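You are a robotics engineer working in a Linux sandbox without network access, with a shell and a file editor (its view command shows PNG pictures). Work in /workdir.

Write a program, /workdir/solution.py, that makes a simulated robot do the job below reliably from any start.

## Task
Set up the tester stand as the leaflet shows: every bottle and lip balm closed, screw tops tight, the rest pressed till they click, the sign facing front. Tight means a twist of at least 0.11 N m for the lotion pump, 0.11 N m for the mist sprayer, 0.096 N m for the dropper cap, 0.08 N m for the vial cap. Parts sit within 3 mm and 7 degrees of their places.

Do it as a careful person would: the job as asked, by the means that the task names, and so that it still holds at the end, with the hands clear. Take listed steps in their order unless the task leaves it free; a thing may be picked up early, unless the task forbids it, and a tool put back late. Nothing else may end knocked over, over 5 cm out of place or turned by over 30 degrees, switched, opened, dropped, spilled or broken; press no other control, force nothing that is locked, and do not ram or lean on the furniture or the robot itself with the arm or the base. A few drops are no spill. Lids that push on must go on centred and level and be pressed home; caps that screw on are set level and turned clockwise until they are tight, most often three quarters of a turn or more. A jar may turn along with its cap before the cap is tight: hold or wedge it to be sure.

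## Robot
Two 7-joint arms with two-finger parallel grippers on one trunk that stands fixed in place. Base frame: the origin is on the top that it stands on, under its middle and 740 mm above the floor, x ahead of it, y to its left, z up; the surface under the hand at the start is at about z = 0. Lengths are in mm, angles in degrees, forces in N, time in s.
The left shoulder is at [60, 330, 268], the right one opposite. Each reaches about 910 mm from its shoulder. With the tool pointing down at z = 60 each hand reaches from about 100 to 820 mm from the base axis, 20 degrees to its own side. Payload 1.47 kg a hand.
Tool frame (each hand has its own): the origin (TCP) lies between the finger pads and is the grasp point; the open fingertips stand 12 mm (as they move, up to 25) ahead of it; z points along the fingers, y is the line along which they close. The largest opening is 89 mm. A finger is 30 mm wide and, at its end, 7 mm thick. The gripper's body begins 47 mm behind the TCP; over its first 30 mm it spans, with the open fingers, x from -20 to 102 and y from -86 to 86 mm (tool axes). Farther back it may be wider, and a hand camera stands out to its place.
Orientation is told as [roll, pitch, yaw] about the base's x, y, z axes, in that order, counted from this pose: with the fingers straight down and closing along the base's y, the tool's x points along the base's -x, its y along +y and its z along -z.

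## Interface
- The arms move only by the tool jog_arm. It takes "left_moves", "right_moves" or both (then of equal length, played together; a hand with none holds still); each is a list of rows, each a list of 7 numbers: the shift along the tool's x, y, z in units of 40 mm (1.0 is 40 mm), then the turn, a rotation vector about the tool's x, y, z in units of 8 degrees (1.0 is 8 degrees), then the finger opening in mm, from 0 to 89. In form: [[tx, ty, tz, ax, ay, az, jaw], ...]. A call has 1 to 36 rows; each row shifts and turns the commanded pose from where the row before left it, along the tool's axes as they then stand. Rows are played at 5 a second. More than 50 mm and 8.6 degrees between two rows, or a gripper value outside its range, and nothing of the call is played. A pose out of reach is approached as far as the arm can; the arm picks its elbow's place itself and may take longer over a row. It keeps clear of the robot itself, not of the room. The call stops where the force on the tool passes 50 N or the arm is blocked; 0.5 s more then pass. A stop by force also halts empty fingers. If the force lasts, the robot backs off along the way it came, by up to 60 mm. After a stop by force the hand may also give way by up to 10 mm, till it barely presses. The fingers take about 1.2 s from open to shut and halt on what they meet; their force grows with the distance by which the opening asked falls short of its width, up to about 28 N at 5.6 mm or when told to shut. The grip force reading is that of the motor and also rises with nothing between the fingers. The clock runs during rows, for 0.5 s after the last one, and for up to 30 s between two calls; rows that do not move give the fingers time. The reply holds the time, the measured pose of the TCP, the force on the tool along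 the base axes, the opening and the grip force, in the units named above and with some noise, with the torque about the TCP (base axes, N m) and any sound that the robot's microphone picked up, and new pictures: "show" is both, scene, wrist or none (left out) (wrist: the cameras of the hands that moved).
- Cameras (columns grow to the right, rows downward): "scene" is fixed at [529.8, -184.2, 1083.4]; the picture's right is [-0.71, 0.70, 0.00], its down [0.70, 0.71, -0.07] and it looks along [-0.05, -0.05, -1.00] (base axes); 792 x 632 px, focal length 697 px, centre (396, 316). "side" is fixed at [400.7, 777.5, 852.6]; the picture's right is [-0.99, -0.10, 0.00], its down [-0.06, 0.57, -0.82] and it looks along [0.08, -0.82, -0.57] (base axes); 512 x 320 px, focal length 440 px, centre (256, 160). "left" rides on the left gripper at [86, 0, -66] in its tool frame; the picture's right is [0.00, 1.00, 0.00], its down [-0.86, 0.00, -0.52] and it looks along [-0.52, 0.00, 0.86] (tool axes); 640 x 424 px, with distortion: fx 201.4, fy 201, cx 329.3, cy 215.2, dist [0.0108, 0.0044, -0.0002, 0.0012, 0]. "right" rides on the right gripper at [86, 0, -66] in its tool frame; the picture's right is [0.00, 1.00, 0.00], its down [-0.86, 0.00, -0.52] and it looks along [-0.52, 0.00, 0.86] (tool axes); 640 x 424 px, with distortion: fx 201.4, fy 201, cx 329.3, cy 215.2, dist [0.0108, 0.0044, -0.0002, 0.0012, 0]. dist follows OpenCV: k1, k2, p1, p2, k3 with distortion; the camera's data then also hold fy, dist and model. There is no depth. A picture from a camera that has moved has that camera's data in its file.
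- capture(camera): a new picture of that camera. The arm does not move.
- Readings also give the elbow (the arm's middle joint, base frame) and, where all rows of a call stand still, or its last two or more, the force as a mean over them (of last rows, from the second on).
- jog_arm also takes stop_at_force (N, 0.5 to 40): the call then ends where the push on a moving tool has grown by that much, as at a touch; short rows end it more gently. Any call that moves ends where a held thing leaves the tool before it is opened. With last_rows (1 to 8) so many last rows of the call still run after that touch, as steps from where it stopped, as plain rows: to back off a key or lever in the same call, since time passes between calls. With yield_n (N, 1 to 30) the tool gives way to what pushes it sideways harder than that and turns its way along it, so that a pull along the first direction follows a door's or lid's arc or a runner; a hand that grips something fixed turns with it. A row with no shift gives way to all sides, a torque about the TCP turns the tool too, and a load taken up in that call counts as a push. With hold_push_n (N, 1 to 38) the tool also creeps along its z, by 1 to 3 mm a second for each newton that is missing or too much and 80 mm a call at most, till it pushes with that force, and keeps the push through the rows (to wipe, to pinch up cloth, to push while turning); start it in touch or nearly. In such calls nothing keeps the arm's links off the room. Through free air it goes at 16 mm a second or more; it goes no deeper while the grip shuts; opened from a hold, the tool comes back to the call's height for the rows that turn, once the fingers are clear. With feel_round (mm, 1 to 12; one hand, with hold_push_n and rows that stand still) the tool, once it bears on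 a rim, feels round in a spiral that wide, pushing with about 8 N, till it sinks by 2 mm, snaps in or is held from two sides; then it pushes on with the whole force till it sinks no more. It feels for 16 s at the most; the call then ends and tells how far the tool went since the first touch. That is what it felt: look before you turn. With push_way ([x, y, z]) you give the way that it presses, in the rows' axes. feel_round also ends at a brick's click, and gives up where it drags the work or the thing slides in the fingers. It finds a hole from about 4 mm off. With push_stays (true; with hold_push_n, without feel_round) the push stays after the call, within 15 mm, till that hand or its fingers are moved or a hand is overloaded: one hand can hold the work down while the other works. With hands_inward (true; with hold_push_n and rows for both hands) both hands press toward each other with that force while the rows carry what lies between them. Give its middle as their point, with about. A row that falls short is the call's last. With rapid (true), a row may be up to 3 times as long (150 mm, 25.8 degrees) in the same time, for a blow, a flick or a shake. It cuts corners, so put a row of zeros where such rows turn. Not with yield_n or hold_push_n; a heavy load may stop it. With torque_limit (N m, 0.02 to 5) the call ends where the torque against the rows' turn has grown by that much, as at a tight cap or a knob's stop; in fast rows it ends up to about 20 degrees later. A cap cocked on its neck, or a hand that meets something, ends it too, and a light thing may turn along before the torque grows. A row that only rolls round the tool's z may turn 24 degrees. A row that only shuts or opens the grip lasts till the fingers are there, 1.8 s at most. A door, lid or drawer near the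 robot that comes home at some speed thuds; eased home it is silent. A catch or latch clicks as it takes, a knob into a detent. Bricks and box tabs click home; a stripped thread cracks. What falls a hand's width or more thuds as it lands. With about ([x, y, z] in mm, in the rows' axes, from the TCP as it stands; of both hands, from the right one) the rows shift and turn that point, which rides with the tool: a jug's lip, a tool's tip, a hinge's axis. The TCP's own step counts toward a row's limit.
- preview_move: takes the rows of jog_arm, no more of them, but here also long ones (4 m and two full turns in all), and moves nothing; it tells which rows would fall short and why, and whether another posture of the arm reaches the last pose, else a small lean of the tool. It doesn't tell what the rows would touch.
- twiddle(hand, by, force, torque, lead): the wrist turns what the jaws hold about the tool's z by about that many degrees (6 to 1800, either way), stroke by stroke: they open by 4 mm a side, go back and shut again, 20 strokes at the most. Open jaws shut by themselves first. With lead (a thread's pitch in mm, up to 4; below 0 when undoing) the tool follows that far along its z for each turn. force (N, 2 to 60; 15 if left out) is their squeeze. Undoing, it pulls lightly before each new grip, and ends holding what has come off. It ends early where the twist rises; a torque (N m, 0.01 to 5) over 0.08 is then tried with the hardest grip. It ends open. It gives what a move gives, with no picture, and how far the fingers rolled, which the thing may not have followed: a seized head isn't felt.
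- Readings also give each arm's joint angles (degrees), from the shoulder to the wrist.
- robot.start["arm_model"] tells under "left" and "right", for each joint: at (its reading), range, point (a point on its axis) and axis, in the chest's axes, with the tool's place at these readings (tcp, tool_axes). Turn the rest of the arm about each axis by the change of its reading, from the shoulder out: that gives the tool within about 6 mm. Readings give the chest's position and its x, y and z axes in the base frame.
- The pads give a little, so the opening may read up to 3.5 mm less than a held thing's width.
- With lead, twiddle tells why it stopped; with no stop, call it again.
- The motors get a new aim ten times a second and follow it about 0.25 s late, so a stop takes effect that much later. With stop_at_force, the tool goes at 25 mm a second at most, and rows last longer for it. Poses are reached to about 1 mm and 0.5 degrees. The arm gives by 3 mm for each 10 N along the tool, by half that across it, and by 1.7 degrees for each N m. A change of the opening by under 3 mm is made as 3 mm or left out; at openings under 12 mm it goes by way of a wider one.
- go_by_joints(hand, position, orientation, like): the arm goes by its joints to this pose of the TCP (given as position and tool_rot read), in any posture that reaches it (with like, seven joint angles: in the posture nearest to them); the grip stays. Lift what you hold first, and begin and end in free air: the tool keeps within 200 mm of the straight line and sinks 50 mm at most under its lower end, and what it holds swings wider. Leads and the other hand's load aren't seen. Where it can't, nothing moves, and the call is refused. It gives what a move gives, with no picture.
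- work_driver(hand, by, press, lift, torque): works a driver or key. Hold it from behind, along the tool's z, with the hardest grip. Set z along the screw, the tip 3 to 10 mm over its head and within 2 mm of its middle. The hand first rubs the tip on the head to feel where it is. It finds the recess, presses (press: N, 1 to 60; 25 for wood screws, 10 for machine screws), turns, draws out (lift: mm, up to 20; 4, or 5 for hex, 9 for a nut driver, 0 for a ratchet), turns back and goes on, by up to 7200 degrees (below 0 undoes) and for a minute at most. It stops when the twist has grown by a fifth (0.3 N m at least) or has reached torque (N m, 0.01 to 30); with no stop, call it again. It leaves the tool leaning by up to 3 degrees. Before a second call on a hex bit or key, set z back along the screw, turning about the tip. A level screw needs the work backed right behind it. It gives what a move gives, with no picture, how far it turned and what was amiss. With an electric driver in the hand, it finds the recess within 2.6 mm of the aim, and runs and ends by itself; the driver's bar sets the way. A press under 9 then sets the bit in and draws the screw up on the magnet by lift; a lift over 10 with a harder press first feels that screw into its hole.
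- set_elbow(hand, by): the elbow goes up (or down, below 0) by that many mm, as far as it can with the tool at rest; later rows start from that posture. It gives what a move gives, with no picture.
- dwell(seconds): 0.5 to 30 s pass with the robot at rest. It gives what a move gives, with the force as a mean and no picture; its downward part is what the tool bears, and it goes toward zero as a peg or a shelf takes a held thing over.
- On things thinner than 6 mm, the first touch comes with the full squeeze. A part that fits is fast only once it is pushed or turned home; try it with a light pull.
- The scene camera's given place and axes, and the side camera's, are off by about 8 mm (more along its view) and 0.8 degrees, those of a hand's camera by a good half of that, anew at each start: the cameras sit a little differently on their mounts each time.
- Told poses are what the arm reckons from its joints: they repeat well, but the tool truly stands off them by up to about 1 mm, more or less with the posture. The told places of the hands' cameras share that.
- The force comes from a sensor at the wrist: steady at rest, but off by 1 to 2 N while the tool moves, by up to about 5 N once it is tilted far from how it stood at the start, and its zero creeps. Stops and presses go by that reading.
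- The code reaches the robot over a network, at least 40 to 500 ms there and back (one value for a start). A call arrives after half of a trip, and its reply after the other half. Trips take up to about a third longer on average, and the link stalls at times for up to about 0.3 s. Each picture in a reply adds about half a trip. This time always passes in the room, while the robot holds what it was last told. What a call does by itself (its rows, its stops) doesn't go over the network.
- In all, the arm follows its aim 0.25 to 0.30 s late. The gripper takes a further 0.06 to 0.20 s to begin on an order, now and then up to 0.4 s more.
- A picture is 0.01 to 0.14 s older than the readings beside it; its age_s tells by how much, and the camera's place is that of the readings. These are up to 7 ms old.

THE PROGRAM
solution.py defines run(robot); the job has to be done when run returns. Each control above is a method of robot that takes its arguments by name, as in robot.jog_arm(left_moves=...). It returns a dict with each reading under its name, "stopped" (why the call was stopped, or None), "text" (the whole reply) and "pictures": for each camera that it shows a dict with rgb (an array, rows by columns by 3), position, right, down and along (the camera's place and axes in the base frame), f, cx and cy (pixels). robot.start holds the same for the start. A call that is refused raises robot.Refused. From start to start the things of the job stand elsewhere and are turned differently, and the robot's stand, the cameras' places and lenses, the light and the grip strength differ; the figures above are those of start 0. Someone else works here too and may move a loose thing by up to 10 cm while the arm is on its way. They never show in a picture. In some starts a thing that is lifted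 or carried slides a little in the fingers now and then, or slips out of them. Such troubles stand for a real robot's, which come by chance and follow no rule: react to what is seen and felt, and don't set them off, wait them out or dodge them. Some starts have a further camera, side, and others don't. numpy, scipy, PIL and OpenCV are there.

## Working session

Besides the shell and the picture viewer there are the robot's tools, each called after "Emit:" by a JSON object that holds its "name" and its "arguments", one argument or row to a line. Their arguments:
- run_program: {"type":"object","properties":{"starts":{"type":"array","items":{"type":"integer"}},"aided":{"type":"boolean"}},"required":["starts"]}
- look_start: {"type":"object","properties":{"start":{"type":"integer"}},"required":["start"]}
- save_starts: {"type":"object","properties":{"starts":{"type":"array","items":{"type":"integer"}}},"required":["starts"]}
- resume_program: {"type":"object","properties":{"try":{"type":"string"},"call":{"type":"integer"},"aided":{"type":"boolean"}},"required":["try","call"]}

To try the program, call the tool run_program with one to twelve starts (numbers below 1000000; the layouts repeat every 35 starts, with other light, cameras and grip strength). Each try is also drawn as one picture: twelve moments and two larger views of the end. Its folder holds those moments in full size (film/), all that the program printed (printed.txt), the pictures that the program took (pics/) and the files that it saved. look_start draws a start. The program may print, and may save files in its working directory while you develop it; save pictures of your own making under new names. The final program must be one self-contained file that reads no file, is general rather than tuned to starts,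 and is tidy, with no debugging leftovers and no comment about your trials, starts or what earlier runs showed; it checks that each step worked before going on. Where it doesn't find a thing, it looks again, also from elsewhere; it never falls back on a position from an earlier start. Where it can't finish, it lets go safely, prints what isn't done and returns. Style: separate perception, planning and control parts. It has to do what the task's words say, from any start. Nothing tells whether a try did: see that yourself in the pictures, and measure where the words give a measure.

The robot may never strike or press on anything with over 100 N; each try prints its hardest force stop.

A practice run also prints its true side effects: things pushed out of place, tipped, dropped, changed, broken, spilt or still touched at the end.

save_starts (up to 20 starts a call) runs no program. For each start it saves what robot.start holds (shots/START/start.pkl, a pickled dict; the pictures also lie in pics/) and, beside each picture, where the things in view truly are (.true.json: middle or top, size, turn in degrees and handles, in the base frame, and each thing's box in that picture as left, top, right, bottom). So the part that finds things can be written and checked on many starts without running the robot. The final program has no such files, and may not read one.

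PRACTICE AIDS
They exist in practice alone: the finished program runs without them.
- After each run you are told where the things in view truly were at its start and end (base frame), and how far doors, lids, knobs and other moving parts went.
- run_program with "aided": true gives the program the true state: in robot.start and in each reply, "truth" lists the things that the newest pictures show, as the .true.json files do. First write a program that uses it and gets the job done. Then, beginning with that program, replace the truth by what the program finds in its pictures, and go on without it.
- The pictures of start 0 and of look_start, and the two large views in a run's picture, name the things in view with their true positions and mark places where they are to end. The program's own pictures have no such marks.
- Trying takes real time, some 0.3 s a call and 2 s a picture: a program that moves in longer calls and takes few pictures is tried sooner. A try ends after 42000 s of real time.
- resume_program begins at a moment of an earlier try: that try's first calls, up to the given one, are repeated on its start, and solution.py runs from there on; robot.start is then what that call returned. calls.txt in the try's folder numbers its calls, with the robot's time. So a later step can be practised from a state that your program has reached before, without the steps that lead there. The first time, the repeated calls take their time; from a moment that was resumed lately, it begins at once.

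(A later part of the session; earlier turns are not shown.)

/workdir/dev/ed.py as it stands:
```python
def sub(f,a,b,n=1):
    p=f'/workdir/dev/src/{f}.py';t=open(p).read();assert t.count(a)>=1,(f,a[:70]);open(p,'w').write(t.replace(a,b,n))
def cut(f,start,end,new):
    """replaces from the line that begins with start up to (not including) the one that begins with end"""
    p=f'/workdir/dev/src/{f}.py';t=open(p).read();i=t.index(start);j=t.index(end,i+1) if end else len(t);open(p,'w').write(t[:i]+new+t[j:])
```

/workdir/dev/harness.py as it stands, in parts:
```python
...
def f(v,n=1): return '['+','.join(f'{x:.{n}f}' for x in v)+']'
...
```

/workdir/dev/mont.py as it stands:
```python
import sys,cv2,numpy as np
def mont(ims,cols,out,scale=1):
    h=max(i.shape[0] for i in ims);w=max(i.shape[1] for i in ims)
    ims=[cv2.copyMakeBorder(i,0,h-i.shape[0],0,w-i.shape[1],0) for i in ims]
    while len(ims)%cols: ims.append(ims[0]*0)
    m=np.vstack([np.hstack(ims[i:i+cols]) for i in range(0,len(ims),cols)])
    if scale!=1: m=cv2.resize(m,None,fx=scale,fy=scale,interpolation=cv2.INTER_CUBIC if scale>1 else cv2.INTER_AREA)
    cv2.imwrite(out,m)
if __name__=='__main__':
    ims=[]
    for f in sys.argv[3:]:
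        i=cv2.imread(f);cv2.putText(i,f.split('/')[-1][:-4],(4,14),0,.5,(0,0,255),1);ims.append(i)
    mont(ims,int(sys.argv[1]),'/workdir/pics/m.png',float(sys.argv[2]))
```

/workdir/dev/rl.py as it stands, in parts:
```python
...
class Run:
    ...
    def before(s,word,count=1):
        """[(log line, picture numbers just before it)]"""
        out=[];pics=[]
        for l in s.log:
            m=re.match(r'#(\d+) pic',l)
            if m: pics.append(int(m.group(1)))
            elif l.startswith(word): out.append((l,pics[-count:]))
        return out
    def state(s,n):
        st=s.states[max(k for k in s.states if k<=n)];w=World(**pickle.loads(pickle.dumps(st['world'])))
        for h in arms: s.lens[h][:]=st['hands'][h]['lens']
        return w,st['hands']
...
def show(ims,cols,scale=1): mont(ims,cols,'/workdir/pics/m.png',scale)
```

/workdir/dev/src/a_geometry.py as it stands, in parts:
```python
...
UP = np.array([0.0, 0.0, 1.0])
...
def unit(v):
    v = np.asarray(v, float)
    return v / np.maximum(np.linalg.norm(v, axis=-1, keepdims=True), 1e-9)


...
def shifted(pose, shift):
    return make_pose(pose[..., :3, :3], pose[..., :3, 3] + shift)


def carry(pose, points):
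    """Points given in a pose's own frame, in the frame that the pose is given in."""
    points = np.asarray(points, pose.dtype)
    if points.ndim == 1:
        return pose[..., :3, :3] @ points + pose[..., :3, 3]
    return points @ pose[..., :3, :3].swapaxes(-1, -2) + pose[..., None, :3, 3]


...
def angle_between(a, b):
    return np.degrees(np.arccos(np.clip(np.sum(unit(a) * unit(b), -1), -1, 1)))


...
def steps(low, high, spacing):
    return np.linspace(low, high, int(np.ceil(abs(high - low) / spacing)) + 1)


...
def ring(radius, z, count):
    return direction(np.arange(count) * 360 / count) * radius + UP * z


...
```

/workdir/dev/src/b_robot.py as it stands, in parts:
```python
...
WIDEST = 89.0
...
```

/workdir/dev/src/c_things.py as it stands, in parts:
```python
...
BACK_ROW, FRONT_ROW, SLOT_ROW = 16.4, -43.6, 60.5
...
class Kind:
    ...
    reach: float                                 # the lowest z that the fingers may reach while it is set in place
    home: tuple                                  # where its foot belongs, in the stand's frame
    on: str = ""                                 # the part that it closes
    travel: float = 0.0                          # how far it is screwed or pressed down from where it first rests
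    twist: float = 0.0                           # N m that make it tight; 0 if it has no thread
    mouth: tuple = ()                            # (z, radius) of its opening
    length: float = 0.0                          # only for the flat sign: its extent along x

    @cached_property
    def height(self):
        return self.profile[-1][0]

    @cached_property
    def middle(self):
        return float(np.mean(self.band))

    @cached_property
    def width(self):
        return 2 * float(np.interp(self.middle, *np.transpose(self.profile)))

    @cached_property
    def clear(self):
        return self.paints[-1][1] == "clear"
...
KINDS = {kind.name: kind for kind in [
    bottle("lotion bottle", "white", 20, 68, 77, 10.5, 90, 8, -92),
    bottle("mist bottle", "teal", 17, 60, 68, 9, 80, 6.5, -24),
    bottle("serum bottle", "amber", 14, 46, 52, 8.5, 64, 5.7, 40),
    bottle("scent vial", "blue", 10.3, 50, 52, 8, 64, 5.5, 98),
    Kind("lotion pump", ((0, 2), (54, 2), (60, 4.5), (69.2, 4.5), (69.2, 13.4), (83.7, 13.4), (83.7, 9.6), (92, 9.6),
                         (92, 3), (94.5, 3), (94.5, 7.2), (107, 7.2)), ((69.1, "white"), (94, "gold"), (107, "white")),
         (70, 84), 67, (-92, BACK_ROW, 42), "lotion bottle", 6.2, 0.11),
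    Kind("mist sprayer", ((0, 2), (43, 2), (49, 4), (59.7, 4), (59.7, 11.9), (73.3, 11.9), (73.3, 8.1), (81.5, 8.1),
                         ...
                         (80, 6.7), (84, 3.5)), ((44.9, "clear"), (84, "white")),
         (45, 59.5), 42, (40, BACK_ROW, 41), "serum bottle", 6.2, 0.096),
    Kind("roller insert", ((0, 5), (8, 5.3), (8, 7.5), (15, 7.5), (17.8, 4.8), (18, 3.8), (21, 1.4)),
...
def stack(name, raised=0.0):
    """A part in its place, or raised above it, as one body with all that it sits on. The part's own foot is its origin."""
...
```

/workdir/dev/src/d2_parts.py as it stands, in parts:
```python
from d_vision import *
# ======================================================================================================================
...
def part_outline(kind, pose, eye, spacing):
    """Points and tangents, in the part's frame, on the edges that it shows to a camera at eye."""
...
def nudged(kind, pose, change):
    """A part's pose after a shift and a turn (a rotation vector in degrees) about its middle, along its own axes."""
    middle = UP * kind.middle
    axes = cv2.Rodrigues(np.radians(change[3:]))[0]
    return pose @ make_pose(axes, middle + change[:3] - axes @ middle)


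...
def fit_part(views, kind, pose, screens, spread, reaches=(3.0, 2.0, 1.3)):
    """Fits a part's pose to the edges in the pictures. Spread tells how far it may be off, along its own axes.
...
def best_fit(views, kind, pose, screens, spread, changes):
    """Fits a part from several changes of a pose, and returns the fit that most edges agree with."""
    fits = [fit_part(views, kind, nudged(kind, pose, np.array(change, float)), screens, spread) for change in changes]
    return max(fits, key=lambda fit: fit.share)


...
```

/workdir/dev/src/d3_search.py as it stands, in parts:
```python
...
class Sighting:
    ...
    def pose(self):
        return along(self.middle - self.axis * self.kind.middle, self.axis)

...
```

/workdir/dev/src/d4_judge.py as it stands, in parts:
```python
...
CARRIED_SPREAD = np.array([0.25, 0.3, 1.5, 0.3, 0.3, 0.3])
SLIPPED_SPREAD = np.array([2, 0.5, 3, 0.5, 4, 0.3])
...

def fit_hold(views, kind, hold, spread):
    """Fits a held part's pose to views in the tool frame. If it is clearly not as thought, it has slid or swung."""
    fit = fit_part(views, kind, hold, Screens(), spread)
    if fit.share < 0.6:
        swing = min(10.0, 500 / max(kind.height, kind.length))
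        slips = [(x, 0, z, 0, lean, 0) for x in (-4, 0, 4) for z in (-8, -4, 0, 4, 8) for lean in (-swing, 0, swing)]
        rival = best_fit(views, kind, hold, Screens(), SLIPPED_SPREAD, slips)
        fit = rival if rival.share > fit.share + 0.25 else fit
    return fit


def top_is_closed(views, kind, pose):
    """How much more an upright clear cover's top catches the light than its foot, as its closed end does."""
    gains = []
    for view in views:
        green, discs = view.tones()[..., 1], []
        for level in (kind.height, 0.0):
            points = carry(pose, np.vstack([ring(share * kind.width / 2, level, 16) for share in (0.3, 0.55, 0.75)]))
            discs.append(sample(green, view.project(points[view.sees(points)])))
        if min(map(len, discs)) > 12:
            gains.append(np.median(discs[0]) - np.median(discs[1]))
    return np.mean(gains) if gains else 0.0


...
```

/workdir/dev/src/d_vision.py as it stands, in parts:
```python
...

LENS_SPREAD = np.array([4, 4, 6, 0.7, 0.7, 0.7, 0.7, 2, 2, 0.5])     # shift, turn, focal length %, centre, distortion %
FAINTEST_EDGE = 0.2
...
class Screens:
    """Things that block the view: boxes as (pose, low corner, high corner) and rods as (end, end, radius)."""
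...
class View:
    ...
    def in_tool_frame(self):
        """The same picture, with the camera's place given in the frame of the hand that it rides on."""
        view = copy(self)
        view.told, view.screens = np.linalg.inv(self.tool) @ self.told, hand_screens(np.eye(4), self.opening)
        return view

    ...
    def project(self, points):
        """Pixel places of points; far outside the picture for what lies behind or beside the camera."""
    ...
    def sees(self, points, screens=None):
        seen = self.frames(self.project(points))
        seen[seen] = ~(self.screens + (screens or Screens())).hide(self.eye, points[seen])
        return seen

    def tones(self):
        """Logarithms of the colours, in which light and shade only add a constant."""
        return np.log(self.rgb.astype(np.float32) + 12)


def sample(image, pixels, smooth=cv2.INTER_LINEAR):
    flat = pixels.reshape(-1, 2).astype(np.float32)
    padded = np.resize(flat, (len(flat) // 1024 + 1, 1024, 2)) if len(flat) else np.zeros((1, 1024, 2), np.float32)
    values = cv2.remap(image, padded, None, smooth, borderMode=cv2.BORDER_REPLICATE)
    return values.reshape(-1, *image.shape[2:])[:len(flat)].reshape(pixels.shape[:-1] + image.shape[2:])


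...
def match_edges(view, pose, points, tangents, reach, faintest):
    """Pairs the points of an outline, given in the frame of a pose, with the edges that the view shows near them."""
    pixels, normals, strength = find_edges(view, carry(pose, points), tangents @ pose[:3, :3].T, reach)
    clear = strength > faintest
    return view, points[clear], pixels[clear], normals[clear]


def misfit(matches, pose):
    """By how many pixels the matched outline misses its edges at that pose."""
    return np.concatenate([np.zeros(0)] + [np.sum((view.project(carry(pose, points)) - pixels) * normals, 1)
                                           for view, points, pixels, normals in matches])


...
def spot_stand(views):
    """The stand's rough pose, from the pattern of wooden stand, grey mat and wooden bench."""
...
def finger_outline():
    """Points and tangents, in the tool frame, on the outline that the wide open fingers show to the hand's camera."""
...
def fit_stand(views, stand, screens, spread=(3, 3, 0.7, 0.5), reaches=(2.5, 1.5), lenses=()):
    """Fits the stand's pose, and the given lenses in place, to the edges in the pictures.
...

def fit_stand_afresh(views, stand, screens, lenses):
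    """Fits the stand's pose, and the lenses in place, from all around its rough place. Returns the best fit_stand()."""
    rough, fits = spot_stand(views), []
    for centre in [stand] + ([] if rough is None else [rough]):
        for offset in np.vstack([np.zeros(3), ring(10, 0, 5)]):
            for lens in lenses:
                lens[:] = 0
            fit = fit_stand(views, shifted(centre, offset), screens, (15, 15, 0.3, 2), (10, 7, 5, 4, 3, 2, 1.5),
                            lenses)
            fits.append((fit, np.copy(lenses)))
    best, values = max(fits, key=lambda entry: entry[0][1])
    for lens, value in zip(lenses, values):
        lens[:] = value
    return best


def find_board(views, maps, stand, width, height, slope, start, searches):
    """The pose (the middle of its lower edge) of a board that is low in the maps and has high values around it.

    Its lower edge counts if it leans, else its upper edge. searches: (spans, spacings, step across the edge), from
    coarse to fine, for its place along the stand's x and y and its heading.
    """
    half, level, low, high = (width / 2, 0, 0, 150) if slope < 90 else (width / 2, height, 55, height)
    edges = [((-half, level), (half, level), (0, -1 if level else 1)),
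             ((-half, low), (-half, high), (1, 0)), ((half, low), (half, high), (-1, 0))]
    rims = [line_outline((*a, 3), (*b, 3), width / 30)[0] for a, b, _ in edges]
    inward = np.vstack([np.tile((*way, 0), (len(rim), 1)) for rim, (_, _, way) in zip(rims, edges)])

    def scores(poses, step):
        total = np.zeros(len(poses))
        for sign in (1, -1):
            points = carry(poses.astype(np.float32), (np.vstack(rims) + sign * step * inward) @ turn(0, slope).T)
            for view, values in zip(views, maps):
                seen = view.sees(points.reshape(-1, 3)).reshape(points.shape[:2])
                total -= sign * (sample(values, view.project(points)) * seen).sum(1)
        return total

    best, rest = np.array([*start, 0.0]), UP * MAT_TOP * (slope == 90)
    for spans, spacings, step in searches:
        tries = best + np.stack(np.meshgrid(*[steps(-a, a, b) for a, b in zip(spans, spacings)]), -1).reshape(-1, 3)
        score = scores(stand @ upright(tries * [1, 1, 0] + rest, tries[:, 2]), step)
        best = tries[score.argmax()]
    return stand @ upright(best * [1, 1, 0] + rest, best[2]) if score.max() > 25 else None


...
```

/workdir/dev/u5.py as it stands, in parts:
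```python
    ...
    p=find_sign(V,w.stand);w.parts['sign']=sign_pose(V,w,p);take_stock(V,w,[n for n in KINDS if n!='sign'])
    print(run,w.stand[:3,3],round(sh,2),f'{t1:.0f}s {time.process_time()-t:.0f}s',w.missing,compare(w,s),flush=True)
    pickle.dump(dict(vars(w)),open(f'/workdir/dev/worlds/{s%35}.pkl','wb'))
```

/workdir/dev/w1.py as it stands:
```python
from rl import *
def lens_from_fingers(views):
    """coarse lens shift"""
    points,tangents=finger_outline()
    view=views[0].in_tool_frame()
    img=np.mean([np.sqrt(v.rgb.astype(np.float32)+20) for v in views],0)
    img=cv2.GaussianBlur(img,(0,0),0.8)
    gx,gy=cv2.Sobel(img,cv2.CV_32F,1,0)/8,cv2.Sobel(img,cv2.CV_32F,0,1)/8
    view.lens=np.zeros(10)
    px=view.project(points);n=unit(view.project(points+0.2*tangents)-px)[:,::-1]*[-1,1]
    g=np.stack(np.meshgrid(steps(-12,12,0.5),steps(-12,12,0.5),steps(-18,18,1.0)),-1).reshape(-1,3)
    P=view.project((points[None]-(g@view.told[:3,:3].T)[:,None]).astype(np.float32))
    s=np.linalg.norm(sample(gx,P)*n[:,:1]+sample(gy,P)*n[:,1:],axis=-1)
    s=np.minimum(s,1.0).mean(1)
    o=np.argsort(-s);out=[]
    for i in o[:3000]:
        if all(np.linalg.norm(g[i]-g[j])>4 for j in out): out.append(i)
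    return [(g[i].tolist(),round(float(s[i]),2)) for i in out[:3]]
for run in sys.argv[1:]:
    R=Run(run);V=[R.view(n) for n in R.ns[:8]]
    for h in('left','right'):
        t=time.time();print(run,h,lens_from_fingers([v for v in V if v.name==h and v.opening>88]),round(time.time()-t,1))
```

```bash
cd /workdir/dev; cat > e1.py <<'E'
from ed import *
sub('d_vision','LENS_SPREAD = np.array([4, 4, 6,','LENS_SPREAD = np.array([5, 5, 9,')
cut('d_vision','def fit_stand_afresh','def find_board','''def lens_from_fingers(views):
    """A rough lens for a hand's camera: the shift on its mount that explains where it sees the wide open fingers."""
    points, tangents = finger_outline()
    view, image = views[0].in_tool_frame(), np.mean([np.sqrt(view.rgb + np.float32(20)) for view in views], 0)
    view.lens = np.zeros(len(LENS_SPREAD))
    slopes = [cv2.Sobel(cv2.GaussianBlur(image, (0, 0), 0.8), cv2.CV_32F, k, 1 - k) / 8 for k in (0, 1)]
    ways = unit(view.project(points + 0.2 * tangents) - view.project(points))
    shifts = np.stack(np.meshgrid(steps(-16, 16, 0.5), steps(-16, 16, 0.5)), -1).reshape(-1, 2)
    found = []
    for depth in steps(-28, 28, 1.0):
        tries = np.c_[shifts, np.full(len(shifts), depth)]
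        pixels = view.project(np.float32(points - (tries @ view.told[:3, :3].T)[:, None]))
        across = sample(slopes[0], pixels) * ways[:, :1] - sample(slopes[1], pixels) * ways[:, 1:]
        score = np.tanh(np.linalg.norm(across, axis=-1)).mean(1)
        found.append((score.max(), tries[score.argmax()]))
    return np.r_[max(found, key=lambda entry: entry[0])[1], view.lens[3:]]


def fit_stand_afresh(views, stand, screens, lenses):
    """Fits the stand's pose, and the lenses in place, from all around its rough place. Returns the best fit_stand()."""
    for lens in lenses:
        own = [view for view in views if view.lens is lens and view.opening > WIDEST - 1]
        lens[:] = lens_from_fingers(own) if own else lens
    first, rough, fits = np.copy(lenses), spot_stand(views), []
    for centre in [stand] + ([] if rough is None else [rough]):
        for offset in np.vstack([np.zeros(3), ring(10, 0, 5)]):
            for lens, value in zip(lenses, first):
                lens[:] = value
            near, _ = fit_stand(views, shifted(centre, offset), screens, (15, 15, 0.3, 2), (10, 7, 5))
            fits.append((fit_stand(views, near, screens, (15, 15, 0.3, 2), (4, 3, 2, 1.5), lenses), np.copy(lenses)))
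    best, values = max(fits, key=lambda entry: entry[0][1])
    for lens, value in zip(lenses, values):
        lens[:] = value
    return best


''')
E
python e1.py; sed -i 's/print(run,w.stand\[:3,3\],round(sh,2),/print(run,w.stand[:3,3],round(sh,2),L[0][:3].round(1),L[1][:3].round(1),/' u5.py; (python u5.py 024_start1 024_start2 024_start3 & python u5.py 024_start4 024_start5 024_start8; wait)
```

```text
024_start4 [ 515.9 -332.6   -0.5] 0.86 [ 2.1 -3.4  4.4] [-2.3 -1.7  7.6] 15s 39s set() []
024_start1 [ 480.5 -296.5   -0.5] 0.84 [-3.4  0.1  6.9] [-3.7  0.5  4.3] 15s 40s set() ['vial cap:144mm 0deg', 'slim cover:144mm 90deg']
024_start2 [ 517.8 -331.9    0. ] 0.84 [ 4.  -1.4 -2.7] [ 6.   1.4 -3.7] 14s 36s set() ['dropper cap:3mm 0deg', 'slim cover:3mm 0deg', 'vial cap:6mm 9deg']
024_start5 [ 516.8 -333.    -0.3] 0.84 [ -1.9  -0.8 -15.2] [-1.8 -7.1  3.9] 14s 38s set() ['slim cover:3mm 0deg', 'scent vial:3mm 9deg']
024_start3 [ 516.3 -332.8    0.1] 0.82 [-2.2  0.6 -4.5] [-5.   4.4 -3.8] 15s 38s set() []
024_start8 [ 516.6 -333.3   -0.6] 0.84 [-3.9  2.  -0.8] [-1.1  1.3  5.4] 15s 38s set() ['dropper cap:3mm 0deg', 'serum bottle:4mm 0deg', 'vial cap:4mm 0deg']
```

```bash
cd /workdir/dev; cat resume.txt; cat x1.py; cat harness.py; cat build.py; grep -v '^#' ../runs/024_start8/out.txt | cut -c1-170 | sed -n 4,200p | grep -v "^SIGHT\|^STAND\|^LOCATE" | head -70
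```

```text
024_start8 196
def experiment(job):
    rig=job.rig;h=rig.right;room=rig.room(h);rng=np.random.default_rng(1)
    def err(p):
        e=np.linalg.inv(p)@h.pose;f=carry(h.pose,[0,0,50])-carry(p,[0,0,50])
        return f"{f[0]:5.1f}{f[1]:5.1f}{f[2]:5.1f} a{apart(p,h.pose)[1]:.1f}"
    for S,head,tilt in (((40,16,260),55,0),((-90,-43,240),200,0),((98,16,260),260,75),((-92,16,260),-130,5)):
        pose=make_pose(tool_axes(head,tilt),carry(job.world.stand,np.array(S,float)))
        Q=h.arm.postures(pose);q=Q[(room.arm_cost(h.arm,Q)+travel_cost(Q,h.joints)).argmin()];rig.travel(h,q);print('POSTURE',h.joints)
        for t in range(3):
            p=shifted(pose,np.r_[rng.normal(0,1.2,2),-20]);o=[]
            h.move(shifted(p,UP*7));o.append(err(shifted(p,UP*7)))
            for z in (5,3,1.5):
                h.move(shifted(p,UP*z),pace=1.0 if t==2 else 30,rest=2*(t==1));o.append(err(shifted(p,UP*z)))
            h.feel_down(shifted(p,-UP*4));o.append(err(shifted(p,-UP*4)))
            print(t,' | '.join(o))
"""Development only: logs every robot call and keeps the pictures."""
import sys,time,pickle,re,os,json,numpy as np
sys.path.insert(0,'/workdir/dev/src')
np.set_printoptions(precision=1,suppress=True,linewidth=220)
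def f(v,n=1): return '['+','.join(f'{x:.{n}f}' for x in v)+']'
class Logged:
    def __init__(s,robot,quiet=True):
        s._r=robot;s.job=None;s.start=robot.start;s.Refused=robot.Refused;s.n=0;s.t0=time.time();s.last=robot.start
        s.out=open('out.txt','w',buffering=1);s.pk=open('pics.pkl','wb');s.real=sys.stdout
        if quiet: sys.stdout=s.out
        pickle.dump(('start',{k:v for k,v in robot.start.items() if k!='pictures'}),s.pk)
        for c,p in robot.start.get('pictures',{}).items(): s.keep(c,p)
    def keep(s,c,p):
        pickle.dump(('pic',s.n,c,{k:v for k,v in p.items() if k!='rgb'},{k:v for k,v in s.last.items() if k.startswith(('left_','right_','truth'))}),s.pk);s.pk.flush()
    def __getattr__(s,name):
        fn=getattr(s._r,name)
        def call(**kw):
            s.n+=1
            try: r=fn(**kw)
            except s._r.Refused as e:
                print(f'#{s.n} {name} REFUSED',e,str(kw)[:400],file=s.out);raise
            if 'left_position' in r: s.last=r
            if 'truth' in r: s.last=dict(s.last,truth=r['truth'])
            for c,p in (r.get('pictures') or {}).items(): s.keep(c,p)
            if s.job and name in('capture','go_by_joints'):
                j=s.job;w=j.rig.world
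                pickle.dump(('state',s.n,dict(world=w and dict(vars(w)),hands={h.side:dict(lens=h.lens,held=h.held and h.held.name,hold=h.hold,jaw=h.jaw,rise_to=h.rise_to) for h in j.rig.hands})),s.pk)
            if name=='capture': print(f'#{s.n} pic {kw["camera"]}',file=s.out);return r
            if name=='preview_move': return r
            hs=[kw['hand']] if 'hand' in kw else [h for h in('left','right') if h+'_moves' in kw] or ['right']
            o={k:v for k,v in kw.items() if k not in('hand','left_moves','right_moves','position','orientation','like')}
            for h in hs:
                ex=[l for l in r['text'].split('\n') if l.strip() and not l.startswith(('t:','left_','right_','chest')) and 'joints allow a turn' not in l and not l.startswith(('hardest press','stops so far'))]
                ex=' | '.join(ex);ex=ex.replace('the force on the tool changed by as much as was asked','touch');ex=re.sub(r"; the commanded pose[^|]*","",ex);ex=re.sub(r"stopped in row (\d+) \(\w+ hand\):",r"STOP\1",ex)
                rows=kw.get(h+'_moves');dq=f" dq{np.abs(np.array(kw['like'])-r[h+'_joint angles']).max():.0f} q{f(r[h+'_joint angles'],0)}" if 'like' in kw else ''
                print(f"#{s.n} {r['t']:.0f}s {h[0].upper()} {'jog%d'%len(rows) if rows else name[:7]}{dq} {o or ''} p{f(r[h+'_position'])} r{f(r[h+'_tool_rot'],0)} F{f(r[h+'_contact_force'])} M{f(r[h+'_moment'],3)} w{r[h+'_grip_width']} g{r[h+'_grip_force']:.0f} {ex}",file=s.out)
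            return r
        return call
def load(run):
    """pictures of a run: list of dicts with rgb, n, name, reading"""
    import cv2,glob
    d=sorted(glob.glob(f'/workdir/runs/{run}*'))[0] if not run.startswith('/') else run
    out=[];fh=open(d+'/pics.pkl','rb');files=sorted(glob.glob(d+'/pics/*.png'),key=lambda x:int(x.split('/')[-1].split('_')[0]))
    by={}
    for x in files: by.setdefault(x.split('_')[-1][:-4],[]).append(x)
    while True:
        try: e=pickle.load(fh)
        except EOFError: break
        if e[0]=='pic':
            _,n,c,p,r=e;p.update(n=n,name=c,reading=r,file=by[c].pop(0));p['rgb']=cv2.imread(p['file'])[:,:,::-1].copy();out.append(p)
    return out

def restore(job,G):
    """with dev/resume.txt = 'RUN CALL' and a start time > 0: takes up that run's state"""
    if not os.path.exists('/workdir/dev/resume.txt') or job.rig.robot.start['t']<1: return
    import glob
    run,call=open('/workdir/dev/resume.txt').read().split();fh=open(sorted(glob.glob(f'/workdir/runs/{run}*'))[0]+'/pics.pkl','rb');st=None
    while True:
        try: e=pickle.load(fh)
        except EOFError: break
        if e[0]=='state' and e[1]<=int(call): st=e[2]
    job.rig.world=G['World'](**st['world']);job.scout.survey=lambda:None;job.rig.parked.add('left')
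    for h in job.rig.hands:
        d=st['hands'][h.side];h.lens[:]=d['lens'];h.held=G['KINDS'].get(d['held']);h.hold=d['hold'];h.jaw=d['jaw'];h.rise_to=d['rise_to']
"""python build.py [final]: concatenates src into /workdir/solution.py (with logging and DEBUG lines unless final)."""
import sys,re
order='a_geometry b_robot c_things d_vision d2_parts d3_search d4_judge e_planning f_control g_scout h_skills i_job'.split()
final='final' in sys.argv;out=[]
for n in order:
    t=open(f'/workdir/dev/src/{n}.py').read()
    t=re.sub(r'^from \w+ import \*\n','',t,flags=re.M)
    if final: t=''.join(l for l in t.splitlines(True) if not l.rstrip().endswith('# DEBUG'))
    out.append(t.rstrip('\n'))
s='\n\n\n'.join(out)+'\n'
if not final:
    s+='''

_run = run
def run(robot):
    import sys, traceback, time
    sys.path.insert(0, "/workdir/dev")
    import harness
    r = harness.Logged(robot)
    init = Job.__init__
    def hooked(self, robot):
        init(self, robot); r.job = self
        harness.restore(self, globals())
    Job.__init__ = hooked
    try:
        _run(r)
    except Exception:
        traceback.print_exc(file=r.out)
    print("CPU", round(time.process_time()), "WALL", round(time.time() - r.t0), "calls", r.n)
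    sys.stdout = r.real
    print("".join(l for l in open("out.txt") if l.startswith(("Trouble", "Not done", "The stand", "Giving", "CPU", "Traceback", "Putting", "A view")))[-700:])
'''
open('/workdir/solution.py','w').write(s);print(len(s.splitlines()),'lines')
x=[a for a in sys.argv[1:] if a.endswith('.py')]
if x: open('/workdir/solution.py','a').write('\n'+open(x[0]).read()+'\nJob.carry_out=experiment\n')
STEP lotion bottle
PLAN lotion bottle 1.5 right [-0.1 -0.  68.9] (-295, 0, 58, 1.0) (-295, 0, 58, 0.5)
HOLD 0.59 n291 d0.28 [-0.5 -0.1  0. ] 0.2
HOLD 0.49 n583 d0.22 [-0.  0.  0.] 0.2
INSERT lotion bottle [0. 0. 0.] gap 0.5 foot 33.9
SEATED lotion bottle 0.84 n154 d0.43 [ 0.5 -0.   0.1] [-92.4  16.1  34.1]
STEP mist bottle
PLAN mist bottle 1.6 right [ 0.  -0.1 61.4] (-25, 0, 52, 0.7) (-5, 0, 52, 0.9)
HOLD 0.48 n244 d0.33 [-0.5  0.6  0.1] 0.6
HOLD 0.50 n488 d0.22 [-0.2 -0.1  0.2] 0.1
INSERT mist bottle [0. 0. 0.] gap -0.3 foot 33.2
SEATED mist bottle 0.63 n138 d0.47 [-0.3 -0.9  0. ] [-24.4  17.2  34. ]
STEP serum bottle
PLAN serum bottle 2.3 right [-0.  -0.  49.3] (-65, 0, 46, 0.9) (-35, 0, 46, 1.4)
HOLD 0.57 n208 d0.32 [-0.7  0.5  0. ] 0.3
HOLD 0.58 n456 d0.24 [0.  0.3 0.1] 0.2
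INSERT serum bottle [0. 0. 0.] gap 13.0 foot 46.5
INSERT serum bottle [0.9 0.  0. ] gap 14.0 foot 47.5
INSERT serum bottle [-0.9  0.   0. ] gap 13.0 foot 46.5
INSERT serum bottle [0.5 0.8 0. ] gap 14.0 foot 47.5
INSERT serum bottle [-0.5 -0.8  0. ] gap 13.0 foot 46.5
INSERT serum bottle [-0.4  0.8  0. ] gap 12.0 foot 45.5
INSERT serum bottle [ 0.5 -0.8  0. ] gap 14.0 foot 47.5
INSERT serum bottle [1.8 0.  0. ] gap 15.4 foot 48.9
INSERT serum bottle [1.5 1.1 0. ] gap 14.2 foot 47.7
INSERT serum bottle [0.6 1.7 0. ] gap 14.1 foot 47.6
INSERT serum bottle [-0.6  1.7  0. ] gap 13.5 foot 47.0
INSERT serum bottle [-1.5  1.1  0. ] gap 12.0 foot 45.5
INSERT serum bottle [-1.8  0.   0. ] gap -0.6 foot 32.9
SEATED serum bottle 0.57 n120 d0.49 [-0.3 -0.7  0. ] [39.7 17.1 34. ]
STEP scent vial
PLAN scent vial 3.6 right [ 6.8  0.1 51.4] (15, -10, 39, 1.6) (-15, -10, 39, 1.6)
HOLD 0.52 n197 d0.45 [-0.9  0.   0.1] 0.2
HOLD 0.59 n394 d0.23 [-0.1  0.2  0. ] 0.2
INSERT scent vial [0. 0. 0.] gap 12.7 foot 46.1
INSERT scent vial [0.9 0.  0. ] gap 13.5 foot 46.9
INSERT scent vial [-0.9  0.   0. ] gap 12.3 foot 45.7
INSERT scent vial [0.5 0.8 0. ] gap 13.7 foot 47.0
INSERT scent vial [-0.5 -0.8  0. ] gap 13.7 foot 47.1
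INSERT scent vial [-0.4  0.8  0. ] gap 12.9 foot 46.2
INSERT scent vial [ 0.5 -0.8  0. ] gap 14.0 foot 47.4
INSERT scent vial [1.8 0.  0. ] gap 15.1 foot 48.4
INSERT scent vial [1.5 1.1 0. ] gap 14.1 foot 47.5
INSERT scent vial [0.6 1.7 0. ] gap 14.1 foot 47.5
INSERT scent vial [-0.6  1.7  0. ] gap 12.9 foot 46.3
INSERT scent vial [-1.5  1.1  0. ] gap 12.2 foot 45.5
INSERT scent vial [-1.8  0.   0. ] gap -0.8 foot 32.6
SEATED scent vial 0.45 n127 d0.56 [-0.  -0.5  0. ] [97.7 16.8 34. ]
STEP lotion pump
PLAN lotion pump 18.7 right [76.7 -0.  24. ] (-125, 6, 45, 10.0) (-270, 5, 45, 2.7)
HOLD 0.73 n288 d0.35 [-0.5  0.5  0.1] 1.0
Trouble: the right arm finds no free way.
Putting down: the right arm finds no free way.
Giving up: the right arm finds no free way.
Putting down: the right arm finds no free way.
Not done: lotion pump, mist sprayer, dropper cap, roller insert, wide cover, slim cover, vial cap, pink tube, yellow tube, green tube, purple tube, pink cap, yellow cap, 
CPU 59 WALL 488 calls 199
```

```bash
cd /workdir/dev; cat ed.py; sed -n 1,37p src/b_robot.py; sed -n 100,125p src/b_robot.py; grep -v "^#.*pic" ../runs/025_start8/out.txt | cut -c1-200 | head -40
```

```text
def sub(f,a,b,n=1):
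    p=f'/workdir/dev/src/{f}.py';t=open(p).read();assert t.count(a)>=1,(f,a[:70]);open(p,'w').write(t.replace(a,b,n))
def cut(f,start,end,new):
    """replaces from the line that begins with start up to (not including) the one that begins with end"""
    p=f'/workdir/dev/src/{f}.py';t=open(p).read();i=t.index(start);j=t.index(end,i+1) if end else len(t);open(p,'w').write(t[:i]+new+t[j:])
from a_geometry import *
# ======================================================================================================================
# MODELS: the robot
# ======================================================================================================================

PAD_HALF_WIDTH, PAD_LENGTH, PAD_CORNER = 16.0, 42.0, 3.0
WIDEST = 89.0
SHOULDER = np.array([60.0, 330.0, 268.0])
TRUNK = ((95.0, 200.0), (50.0, 2000.0))           # radius and top of its foot and of its pole
CAMERA_PLACE = np.array([86.0, 0.0, -66.0])
CAMERA_TILT = 31.0                               # tool tilt at which the hand's camera looks straight down


def fingertip(opening):
    """How far the fingertips stand ahead of the TCP."""
    return np.sqrt(55.0 ** 2 - (opening / 2 - 9) ** 2) - 30


@lru_cache(maxsize=None)
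def hand_points(opening):
    """Points on the fingers, and on the rest of the hand, in the tool frame."""
    tip, inner = fingertip(opening), opening / 2
    root, knuckle_y, knuckle_z = tip - PAD_LENGTH, 53 + 0.42 * opening, tip - 68 - 0.15 * opening
    edge, flat = PAD_HALF_WIDTH, PAD_HALF_WIDTH - PAD_CORNER
    finger = np.vstack([box(-edge, edge, inner, inner + 7, root, tip - PAD_CORNER, 7),
                        sheet(-flat, flat, inner, inner + 7, tip, 4),
                        box(-8, 8, inner + 7, inner + 13, root, tip - 8, 7)])
    link = np.vstack([block((-14, 14, inner + 1, inner + 14, root), (-14, 14, 30, knuckle_y - 9, knuckle_z + 9), 10),
                      block((-8, 8, 45, knuckle_y, knuckle_z), (-8, 8, 45, 53, knuckle_z - 25), 10)])
    body = np.vstack([block((-21, 21, -50, 50, -47), (-38, 38, -53, 53, -135), 14),
                      box(-58, -30, -18, 18, -128, -79, 12),
                      block((93, 97, -21, 21, -61), (75, 117, -21, 21, -92), 10),
                      box(75, 80, -21, 21, -80, -72, 10),
                      block((80, 90, -10, 10, -90), (36, 46, -10, 10, -120), 14),
                      lathe([(-200, 46), (-135, 46)], 20)])
    return np.vstack([finger, finger * [1, -1, 1]]), np.vstack([link, link * [1, -1, 1], body])

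        joints = np.vstack([np.c_[self.sign * (first + flip), second * side, self.sign * (third + flip), fourth,
                                  self.sign * fifth, sixth, last] for flip, side in ((0, 1), (180, -1))])
        joints = wrap(joints[np.isfinite(joints).all(1)])
        return joints[self.slack(joints) > 0]

    def follow(self, joints, poses):
        """Joint angles along a run of poses, moving the joints as little as possible, as jogging does.

        Returns them for a batch of starting postures (postures x poses x 7), and which of these kept to the way.
        """
        track, kept = [], np.ones(len(joints), bool)
        for pose in poses:
            for _ in range(3):
                links, elbow, wrist, tcp = self.chain(joints)
                axes = np.stack([m[..., 1] if i % 2 else self.sign * m[..., 2] for i, m in enumerate(links)], 1)
                pivots = np.stack(np.broadcast_arrays(*[self.shoulder] * 3, elbow, wrist, wrist, tcp), 1)
                jacobian = np.concatenate([np.cross(axes, tcp[:, None] - pivots) / 300, axes], 2).swapaxes(1, 2)
                swing = np.cross(links[6] @ self.FLIP, pose[:3, :3], axis=-2).sum(-1) / 2
                error = np.c_[(pose[:3, 3] - tcp) / 300, swing]
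                pull = np.linalg.solve(jacobian @ jacobian.swapaxes(1, 2) + 1e-5 * np.eye(6), error[..., None])
                step = np.degrees(jacobian.swapaxes(1, 2) @ pull)[..., 0]
                joints = joints + step
                kept &= np.abs(step).max(1) < 20
            kept &= np.linalg.norm(error, axis=1) < 0.003
            track.append(joints)
        return np.stack(track, 1), kept
at [ 93.7 -16.  -40.2 136.1  90.9 -37.5 -69.3]
target [  53.2   27.7  -39.5  111.2   26.7   51.9 -136. ] legs 1
#1 go_by_joints REFUSED it found no way there; nothing moved {'hand': 'right', 'position': [558.4000000000001, -163.19999999999993, 87.99999999999991], 'orientation': [8.608695113649678e-15, 3.9999999
direct False
#2 322s R go_by_j dq1 q[89,-11,-39,134,85,-28,-76]  p[522.7,-77.8,322.5] r[2,59,-157] F[1.4,-0.3,-0.2] M[0.030,0.100,0.130] w26.8 g28 
0.1 [ 89.6 -11.6 -40.1 133.6  84.5 -28.6 -76. ] 172 [522.6 -77.1 321.8] True 1.0
#3 324s R go_by_j dq1 q[86,-7,-41,131,78,-20,-83]  p[544.6,-56.5,321.4] r[18,57,-132] F[1.4,-0.3,0.0] M[0.020,0.120,0.120] w26.8 g28 
0.2 [ 85.6  -7.3 -40.1 131.1  78.1 -19.6 -82.6] 176 [544.8 -55.9 321.6] True 1.0
#4 325s R go_by_j dq4 q[86,-3,-44,130,68,-11,-86]  p[563.0,-39.3,313.6] r[30,51,-112] F[1.3,-0.3,0.4] M[0.000,0.170,0.130] w26.8 g27 
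0.3 [ 81.5  -2.9 -40.  128.6  71.6 -10.7 -89.3] 181 [562.7 -38.9 312.9] True 4.0
#5 326s R go_by_j dq6 q[83,2,-46,126,66,-1,-96]  p[576.3,-28.1,295.1] r[36,42,-98] F[0.8,-1.2,0.7] M[0.070,0.140,0.190] w26.8 g28 
0.4 [ 77.5   1.5 -39.9 126.1  65.2  -1.7 -96. ] 184 [576.4 -27.9 295. ] True 6.0
#6 327s R go_by_j dq6 q[80,7,-46,123,61,8,-104]  p[586.0,-24.3,268.6] r[37,32,-86] F[0.9,-0.3,0.6] M[0.000,0.140,0.110] w26.8 g28 
0.5 [  73.4    5.9  -39.9  123.6   58.8    7.2 -102.7] 187 [586.  -24.8 268.6] True 6.0
#7 328s R go_by_j dq0 q[70,10,-40,121,52,16,-109]  p[591.0,-30.7,235.2] r[34,23,-78] F[0.7,-0.6,0.6] M[0.020,0.120,0.100] w26.8 g29 
0.6 [  69.4   10.2  -39.8  121.2   52.4   16.2 -109.3] 189 [591.1 -31.3 235.2] True 0.0
#8 329s R go_by_j dq3 q[63,14,-37,119,45,24,-115]  p[591.4,-48.3,196.7] r[29,14,-69] F[0.6,-0.4,0.3] M[0.010,0.110,0.060] w26.8 g28 
0.7 [  65.3   14.6  -39.7  118.7   46.    25.1 -116. ] 190 [591.5 -48.5 197.2] True 3.0
#9 330s R go_by_j dq3 q[59,18,-37,116,38,33,-122]  p[585.7,-77.1,157.5] r[21,8,-61] F[0.5,-0.6,0.2] M[0.070,0.080,0.060] w26.8 g28 
0.8 [  61.3   19.   -39.7  116.2   39.6   34.  -122.7] 190 [586.4 -76.9 157.8] True 3.0
#10 331s R go_by_j dq2 q[55,23,-37,114,31,43,-128]  p[575.7,-115.9,120.5] r[11,4,-53] F[0.1,-0.2,0.0] M[0.020,-0.020,0.010] w26.8 g28 
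0.9 [  57.2   23.4  -39.6  113.7   33.1   43.  -129.3] 189 [ 575.4 -115.6  120.3] True 2.0
#11 go_by_joints REFUSED it found no way there; nothing moved {'hand': 'right', 'position': [495.6831760206375, -100.91057992970988, 314.8745709311534], 'orientation': [-12.15898692883558, 55.77633842
back False
target [  43.6   13.   -29.7   98.7   10.3   72.3 -124. ] legs 1
#12 333s R go_by_j dq1 q[43,13,-29,99,10,72,-124]  p[558.5,-162.9,249.8] r[0,4,-45] F[0.0,-0.6,0.1] M[0.070,-0.030,0.000] w26.8 g28 
direct True
#13 go_by_joints REFUSED it found no way there; nothing moved {'hand': 'right', 'position': [495.6831760206375, -100.91057992970988, 314.8745709311534], 'orientation': [-12.15898692883558, 55.77633842
back False
Not done: lotion pump, mist sprayer, dropper cap, roller insert, wide cover, slim cover, vial cap, pink tube, yellow tube, green tube, purple tube, pink cap, yellow cap, green cap, purple cap, sign.
CPU 1 WALL 18 calls 13
```

```bash
cd /workdir/dev; cat > e2.py <<'E'
from ed import *
sub('c_things','(70, 84), 67, (-92, BACK_ROW, 42),','(70, 84), 67, (-92, BACK_ROW, 43.5),')
sub('c_things','(45, 59.5), 42, (40, BACK_ROW, 41),','(45, 59.5), 42, (40, BACK_ROW, 42.3),')
cut('d4_judge','def fit_hold','def top_is_closed','''def likely_slips(view, kind, hold):
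    """Ways in which a held part may have slid and swung between the jaws, those that best explain the view first."""
    points, tangents = part_outline(kind, hold, view.eye, 2.0)
    swings = steps(-1, 1, 0.1) * min(45.0, 3000 / max(kind.height, kind.length))
    slides = np.stack(np.meshgrid(steps(-12, 12, 1.5), [0], steps(-27, 27, 1.5)), -1).reshape(-1, 3)
    slips, scores = [], []
    for swing in swings:
        poses = shifted(nudged(kind, hold, np.array([0, 0, 0, 0, swing, 0])), slides @ hold[:3, :3].T)
        scores.append(edge_support(view, carry(poses, points), tangents @ poses[0, :3, :3].T))
        slips.append(np.c_[slides, np.tile((0, swing, 0), (len(slides), 1))])
    chosen = []
    for slip in np.vstack(slips)[np.argsort(-np.concatenate(scores))[:600]]:
        if all(np.linalg.norm((slip - other) * [1, 1, 1, 0, 0.5, 0]) > 4 for other in chosen):
            chosen.append(slip)
    return chosen[:14]


def fit_hold(views, kind, hold, spread):
    """Fits a held part's pose to views in the tool frame. If it is clearly not as thought, it has slid or swung."""
    fit = fit_part(views, kind, hold, Screens(), spread)
    if fit.share < 0.75:
        rival = best_fit(views, kind, hold, Screens(), SLIPPED_SPREAD, likely_slips(views[-1], kind, hold))
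        fit = rival if rival.share > fit.share + 0.2 and rival.count > 0.5 * fit.count else fit
    return fit


''')
sub('d_vision','def misfit(matches, pose):','''def edge_support(view, outlines, tangents):
    """For each of several placings of an outline, how well the view shows edges along it: from 0 to 1."""
    pixels = view.project(np.float32(outlines))
    middle = outlines[len(outlines) // 2]
    ways = unit(view.project(middle + 0.2 * tangents) - view.project(middle)).astype(np.float32)
    across = sample(view.slopes[0], pixels) * ways[:, :1] - sample(view.slopes[1], pixels) * ways[:, 1:]
    return np.tanh(2 * np.linalg.norm(across, axis=-1)).mean(1)


def misfit(matches, pose):''')
sub('d_vision','''    def tones(self):''','''    @cached_property
    def slopes(self):
        """How fast the colours change down the picture, and across it."""
        image = cv2.GaussianBlur(np.sqrt(self.rgb + np.float32(20)), (0, 0), 0.8)
        return [cv2.Sobel(image, cv2.CV_32F, k, 1 - k) / 8 for k in (0, 1)]

    def tones(self):''')
cut('d_vision','def lens_from_fingers','def fit_stand_afresh','''def lens_from_fingers(views):
    """A rough lens for a hand's camera: the shift on its mount that explains where it sees the wide open fingers."""
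    points, tangents = finger_outline()
    view = views[0].in_tool_frame()
    view.rgb, view.lens = np.uint8(np.mean([each.rgb for each in views], 0)), np.zeros(len(LENS_SPREAD))
    shifts = np.stack(np.meshgrid(steps(-28, 28, 1.0), steps(-16, 16, 0.5), steps(-16, 16, 0.5), indexing="ij")[::-1], -1)
    scores = [edge_support(view, points - (layer.reshape(-1, 1, 3) @ view.told[:3, :3].T), tangents) for layer in shifts]
    return np.r_[shifts.reshape(-1, 3)[np.argmax(scores)], view.lens[3:]]


''')
E
python e2.py; cat > w2.py <<'E'
from rl import *
for run in sys.argv[1:]:
    R=Run(run);V=[R.view(n) for n in R.ns[:8]]
    print(run,[lens_from_fingers([v for v in V if v.name==h and v.opening>88])[:3] for h in('left','right')])
    for l,ns in R.before('HOLD',1):
        n=ns[0];w,H=R.state(n);H=H['right']
        if not H['held']: continue
        v=R.view(n).in_tool_frame();k=KINDS[H['held']];t=time.time()
        a=fit_part([v],k,H['hold'],Screens(),CARRIED_SPREAD);S=likely_slips(v,k,H['hold']);b=best_fit([v],k,H['hold'],Screens(),SLIPPED_SPREAD,S)
        d=lambda f:f"{f.share:.2f} n{f.count} {carry(np.linalg.inv(H['hold'])@f.pose,UP*k.middle)-UP*k.middle} {angle_between(f.pose[:3,2],H['hold'][:3,2]):.0f}"
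        print(n,k.name,d(a),'|',d(b),f'{time.time()-t:.1f}s')
E
python w2.py 024_start5 024_start1 024_start4 024_start3
```

```text
024_start5 [array([ -4. ,  -0.5, -15. ]), array([-2., -8.,  3.])]
41 lotion bottle 0.29 n276 [ 0.  -0.3 -0. ] 0 | 0.86 n275 [  1.5  -0.7 -16.3] 2 0.3s
65 lotion bottle 0.59 n278 [ 0.2 -0.2  0.1] 0 | 0.75 n267 [ 9.3 -0.2 -5.7] 6 0.3s
70 lotion bottle 0.52 n276 [ 0.  -0.2 -0.2] 0 | 0.78 n271 [ 2.1 -0.2 -3.1] 3 0.3s
90 mist bottle 0.65 n237 [0.1 0.7 0.7] 0 | 0.79 n228 [ 4.2  0.8 -2.2] 3 0.3s
96 mist bottle 0.61 n237 [ 0.1 -0.5  0. ] 0 | 0.76 n237 [ 2.7 -0.7 -2. ] 1 0.3s
117 serum bottle 0.75 n202 [-0.  -0.1  0.1] 0 | 0.81 n200 [ 3.2  0.  -2.6] 3 0.3s
122 serum bottle 0.76 n201 [0.1 0.2 0.5] 0 | 0.83 n199 [ 3.6  0.2 -2.3] 3 0.3s
154 scent vial 0.38 n167 [ 0.   0.1 -0. ] 0 | 0.80 n173 [-1.9  0.5  3.3] 1 0.3s
175 scent vial 0.70 n169 [ 0.1 -0.4 -0.5] 0 | 0.82 n108 [-12.   -0.5   8.2] 41 0.3s
182 scent vial 0.40 n171 [-0.   0.1  0.3] 0 | 0.78 n95 [-8.4  0.4 13.3] 41 0.3s
203 lotion pump 0.54 n263 [ 0.2 -0.1 -1.5] 0 | 0.85 n265 [ 2.  -0.2  3.5] 3 0.4s
209 lotion pump 0.84 n261 [-0.1  0.3 -0.2] 0 | 0.82 n266 [0.6 0.2 1.8] 1 0.4s
024_start1 [array([-2.5,  0. ,  6. ]), array([-3.,  1.,  5.])]
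65 mist bottle 0.58 n234 [ 0.2 -0.4  0.3] 0 | 0.76 n233 [ 1.  -0.6  0.3] 0 0.3s
70 mist bottle 0.78 n231 [-0.1 -0.2  0.2] 0 | 0.85 n231 [ 2.5 -0.1 -2.5] 2 0.3s
91 serum bottle 0.60 n208 [ 0.1 -0.2  0.4] 0 | 0.70 n200 [ 7.4 -0.  -4.3] 9 0.3s
96 serum bottle 0.58 n207 [-0.1 -0.1 -0.2] 0 | 0.67 n209 [ -1.2  -0.3 -23.6] 23 0.3s
121 scent vial 0.67 n189 [ 0.1 -0.4  0.2] 0 | 0.77 n187 [ 8.  -0.1 -6.6] 6 0.3s
126 scent vial 0.76 n193 [-0.   0.1 -0.3] 0 | 0.77 n99 [  9.3   0.2 -19.1] 41 0.3s
147 mist sprayer 0.64 n354 [ 0.  -0.8  0.2] 0 | 0.70 n359 [-0.3 -1.   0.1] 3 0.4s
152 mist sprayer 0.68 n338 [-0.1  0.3 -0.2] 0 | 0.76 n331 [ 0.9  0.3 -0.5] 3 0.4s
236 dropper cap 0.73 n165 [ 0.  -0.1  0.2] 0 | 0.81 n166 [ 4.3 -0.3  4.2] 6 0.3s
024_start4 [array([ 3., -5.,  5.]), array([-3. , -1.5,  7. ])]
024_start3 [array([-1.,  2., -6.]), array([-5.5,  4.5, -4. ])]
43 lotion bottle 0.29 n278 [-0.  -0.1 -0.2] 0 | 0.62 n272 [10.9  0.1  5. ] 22 0.4s
48 lotion bottle 0.34 n278 [ 0.  -0.1  0.1] 0 | 0.62 n273 [11.2 -0.1  4.7] 22 0.4s
85 lotion bottle 0.23 n278 [ 0.  -0.1 -0. ] 0 | 0.44 n268 [ 8.   0.3 -7.9] 6 0.4s
90 lotion bottle 0.21 n279 [-0.  0. -0.] 0 | 0.59 n271 [10.6 -0.3  3.8] 22 0.4s
143 mist bottle 0.26 n229 [0.  0.1 0. ] 0 | 0.65 n188 [  7.2   0.9 -26.8] 34 0.3s
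148 mist bottle 0.28 n230 [ 0. -0. -0.] 0 | 0.62 n229 [ 3.8 -0.1 10. ] 22 0.4s
262 serum bottle 0.46 n201 [ 0.  -0.1  0.3] 0 | 0.67 n180 [11.6  0.2 10.7] 22 0.3s
267 serum bottle 0.46 n201 [ 0.   0.1 -0.1] 0 | 0.69 n181 [10.3  0.2 10.6] 22 0.3s
310 serum bottle 0.35 n194 [0.  0.  0.3] 0 | 0.72 n181 [5.7 0.3 9.4] 23 0.3s
315 serum bottle 0.42 n195 [-0.  -0.1 -0.1] 0 | 0.74 n184 [ 1.8  0.1 10.7] 22 0.3s
447 scent vial 0.32 n185 [ 0.  -0.1 -0. ] 0 | 0.75 n163 [11.8 -0.1 12.8] 21 0.3s
452 scent vial 0.23 n185 [-0.   0.  -0.3] 0 | 0.73 n180 [-3.3 -0.1 18.2] 21 0.3s
474 pink tube 0.43 n112 [-0.  -0.   0.3] 0 | 0.66 n126 [ 3.4 -0.2 14.2] 23 0.3s
479 pink tube 0.44 n115 [ 0.   0.  -0.1] 0 | 0.56 n180 [ 1.3  0.6 20. ] 22 0.3s
501 pink tube 0.34 n110 [0.  0.  0.5] 0 | 0.53 n38 [ 3.2  0.3 11.8] 27 0.3s
507 pink tube 0.56 n126 [-0.  -0.1 -0.2] 0 | 0.76 n138 [-2.7  0.3 15.9] 5 0.2s
557 yellow tube 0.34 n113 [ 0.  -0.1  0.7] 0 | 0.59 n88 [-3.3  0.2 22.2] 36 0.3s
562 yellow tube 0.40 n115 [-0.   0.  -0.1] 0 | 0.59 n129 [11.5 -0.   0.3] 33 0.3s
```

```bash
cd /workdir/dev; cat > w3.py <<'E'
from rl import *
def pic(v,k,pose,S=4,box=(250,410,110,330)):
    x0,x1,y0,y1=box
    im=cv2.resize(v.rgb[y0:y1,x0:x1],None,fx=S,fy=S,interpolation=cv2.INTER_CUBIC).copy()
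    p,t=part_outline(k,pose,v.eye,1.5);s=v.sees(carry(pose,p));p,t=p[s],t[s]
    m=match_edges(v,pose,p,t,2.0,FAINTEST_EDGE);e=misfit([m],pose)
    for q,ee in zip(v.project(carry(pose,m[1])),e): cv2.circle(im,tuple(np.int32((q-[x0,y0]+0.5)*S)),1,(0,255,0) if abs(ee)<0.7 else (255,0,0),-1)
    return im
ims=[]
for run,n in(('024_start1',65),('024_start5',90),('024_start5',117)):
    R=Run(run);w,H=R.state(n);H=H['right'];v=R.view(n).in_tool_frame();k=KINDS[H['held']]
    a=fit_part([v],k,H['hold'],Screens(),CARRIED_SPREAD);ims.append(pic(v,k,a.pose,4,(270,390,60,260)))
show(ims,3)
E
python w3.py
```

```text
(no output)
```

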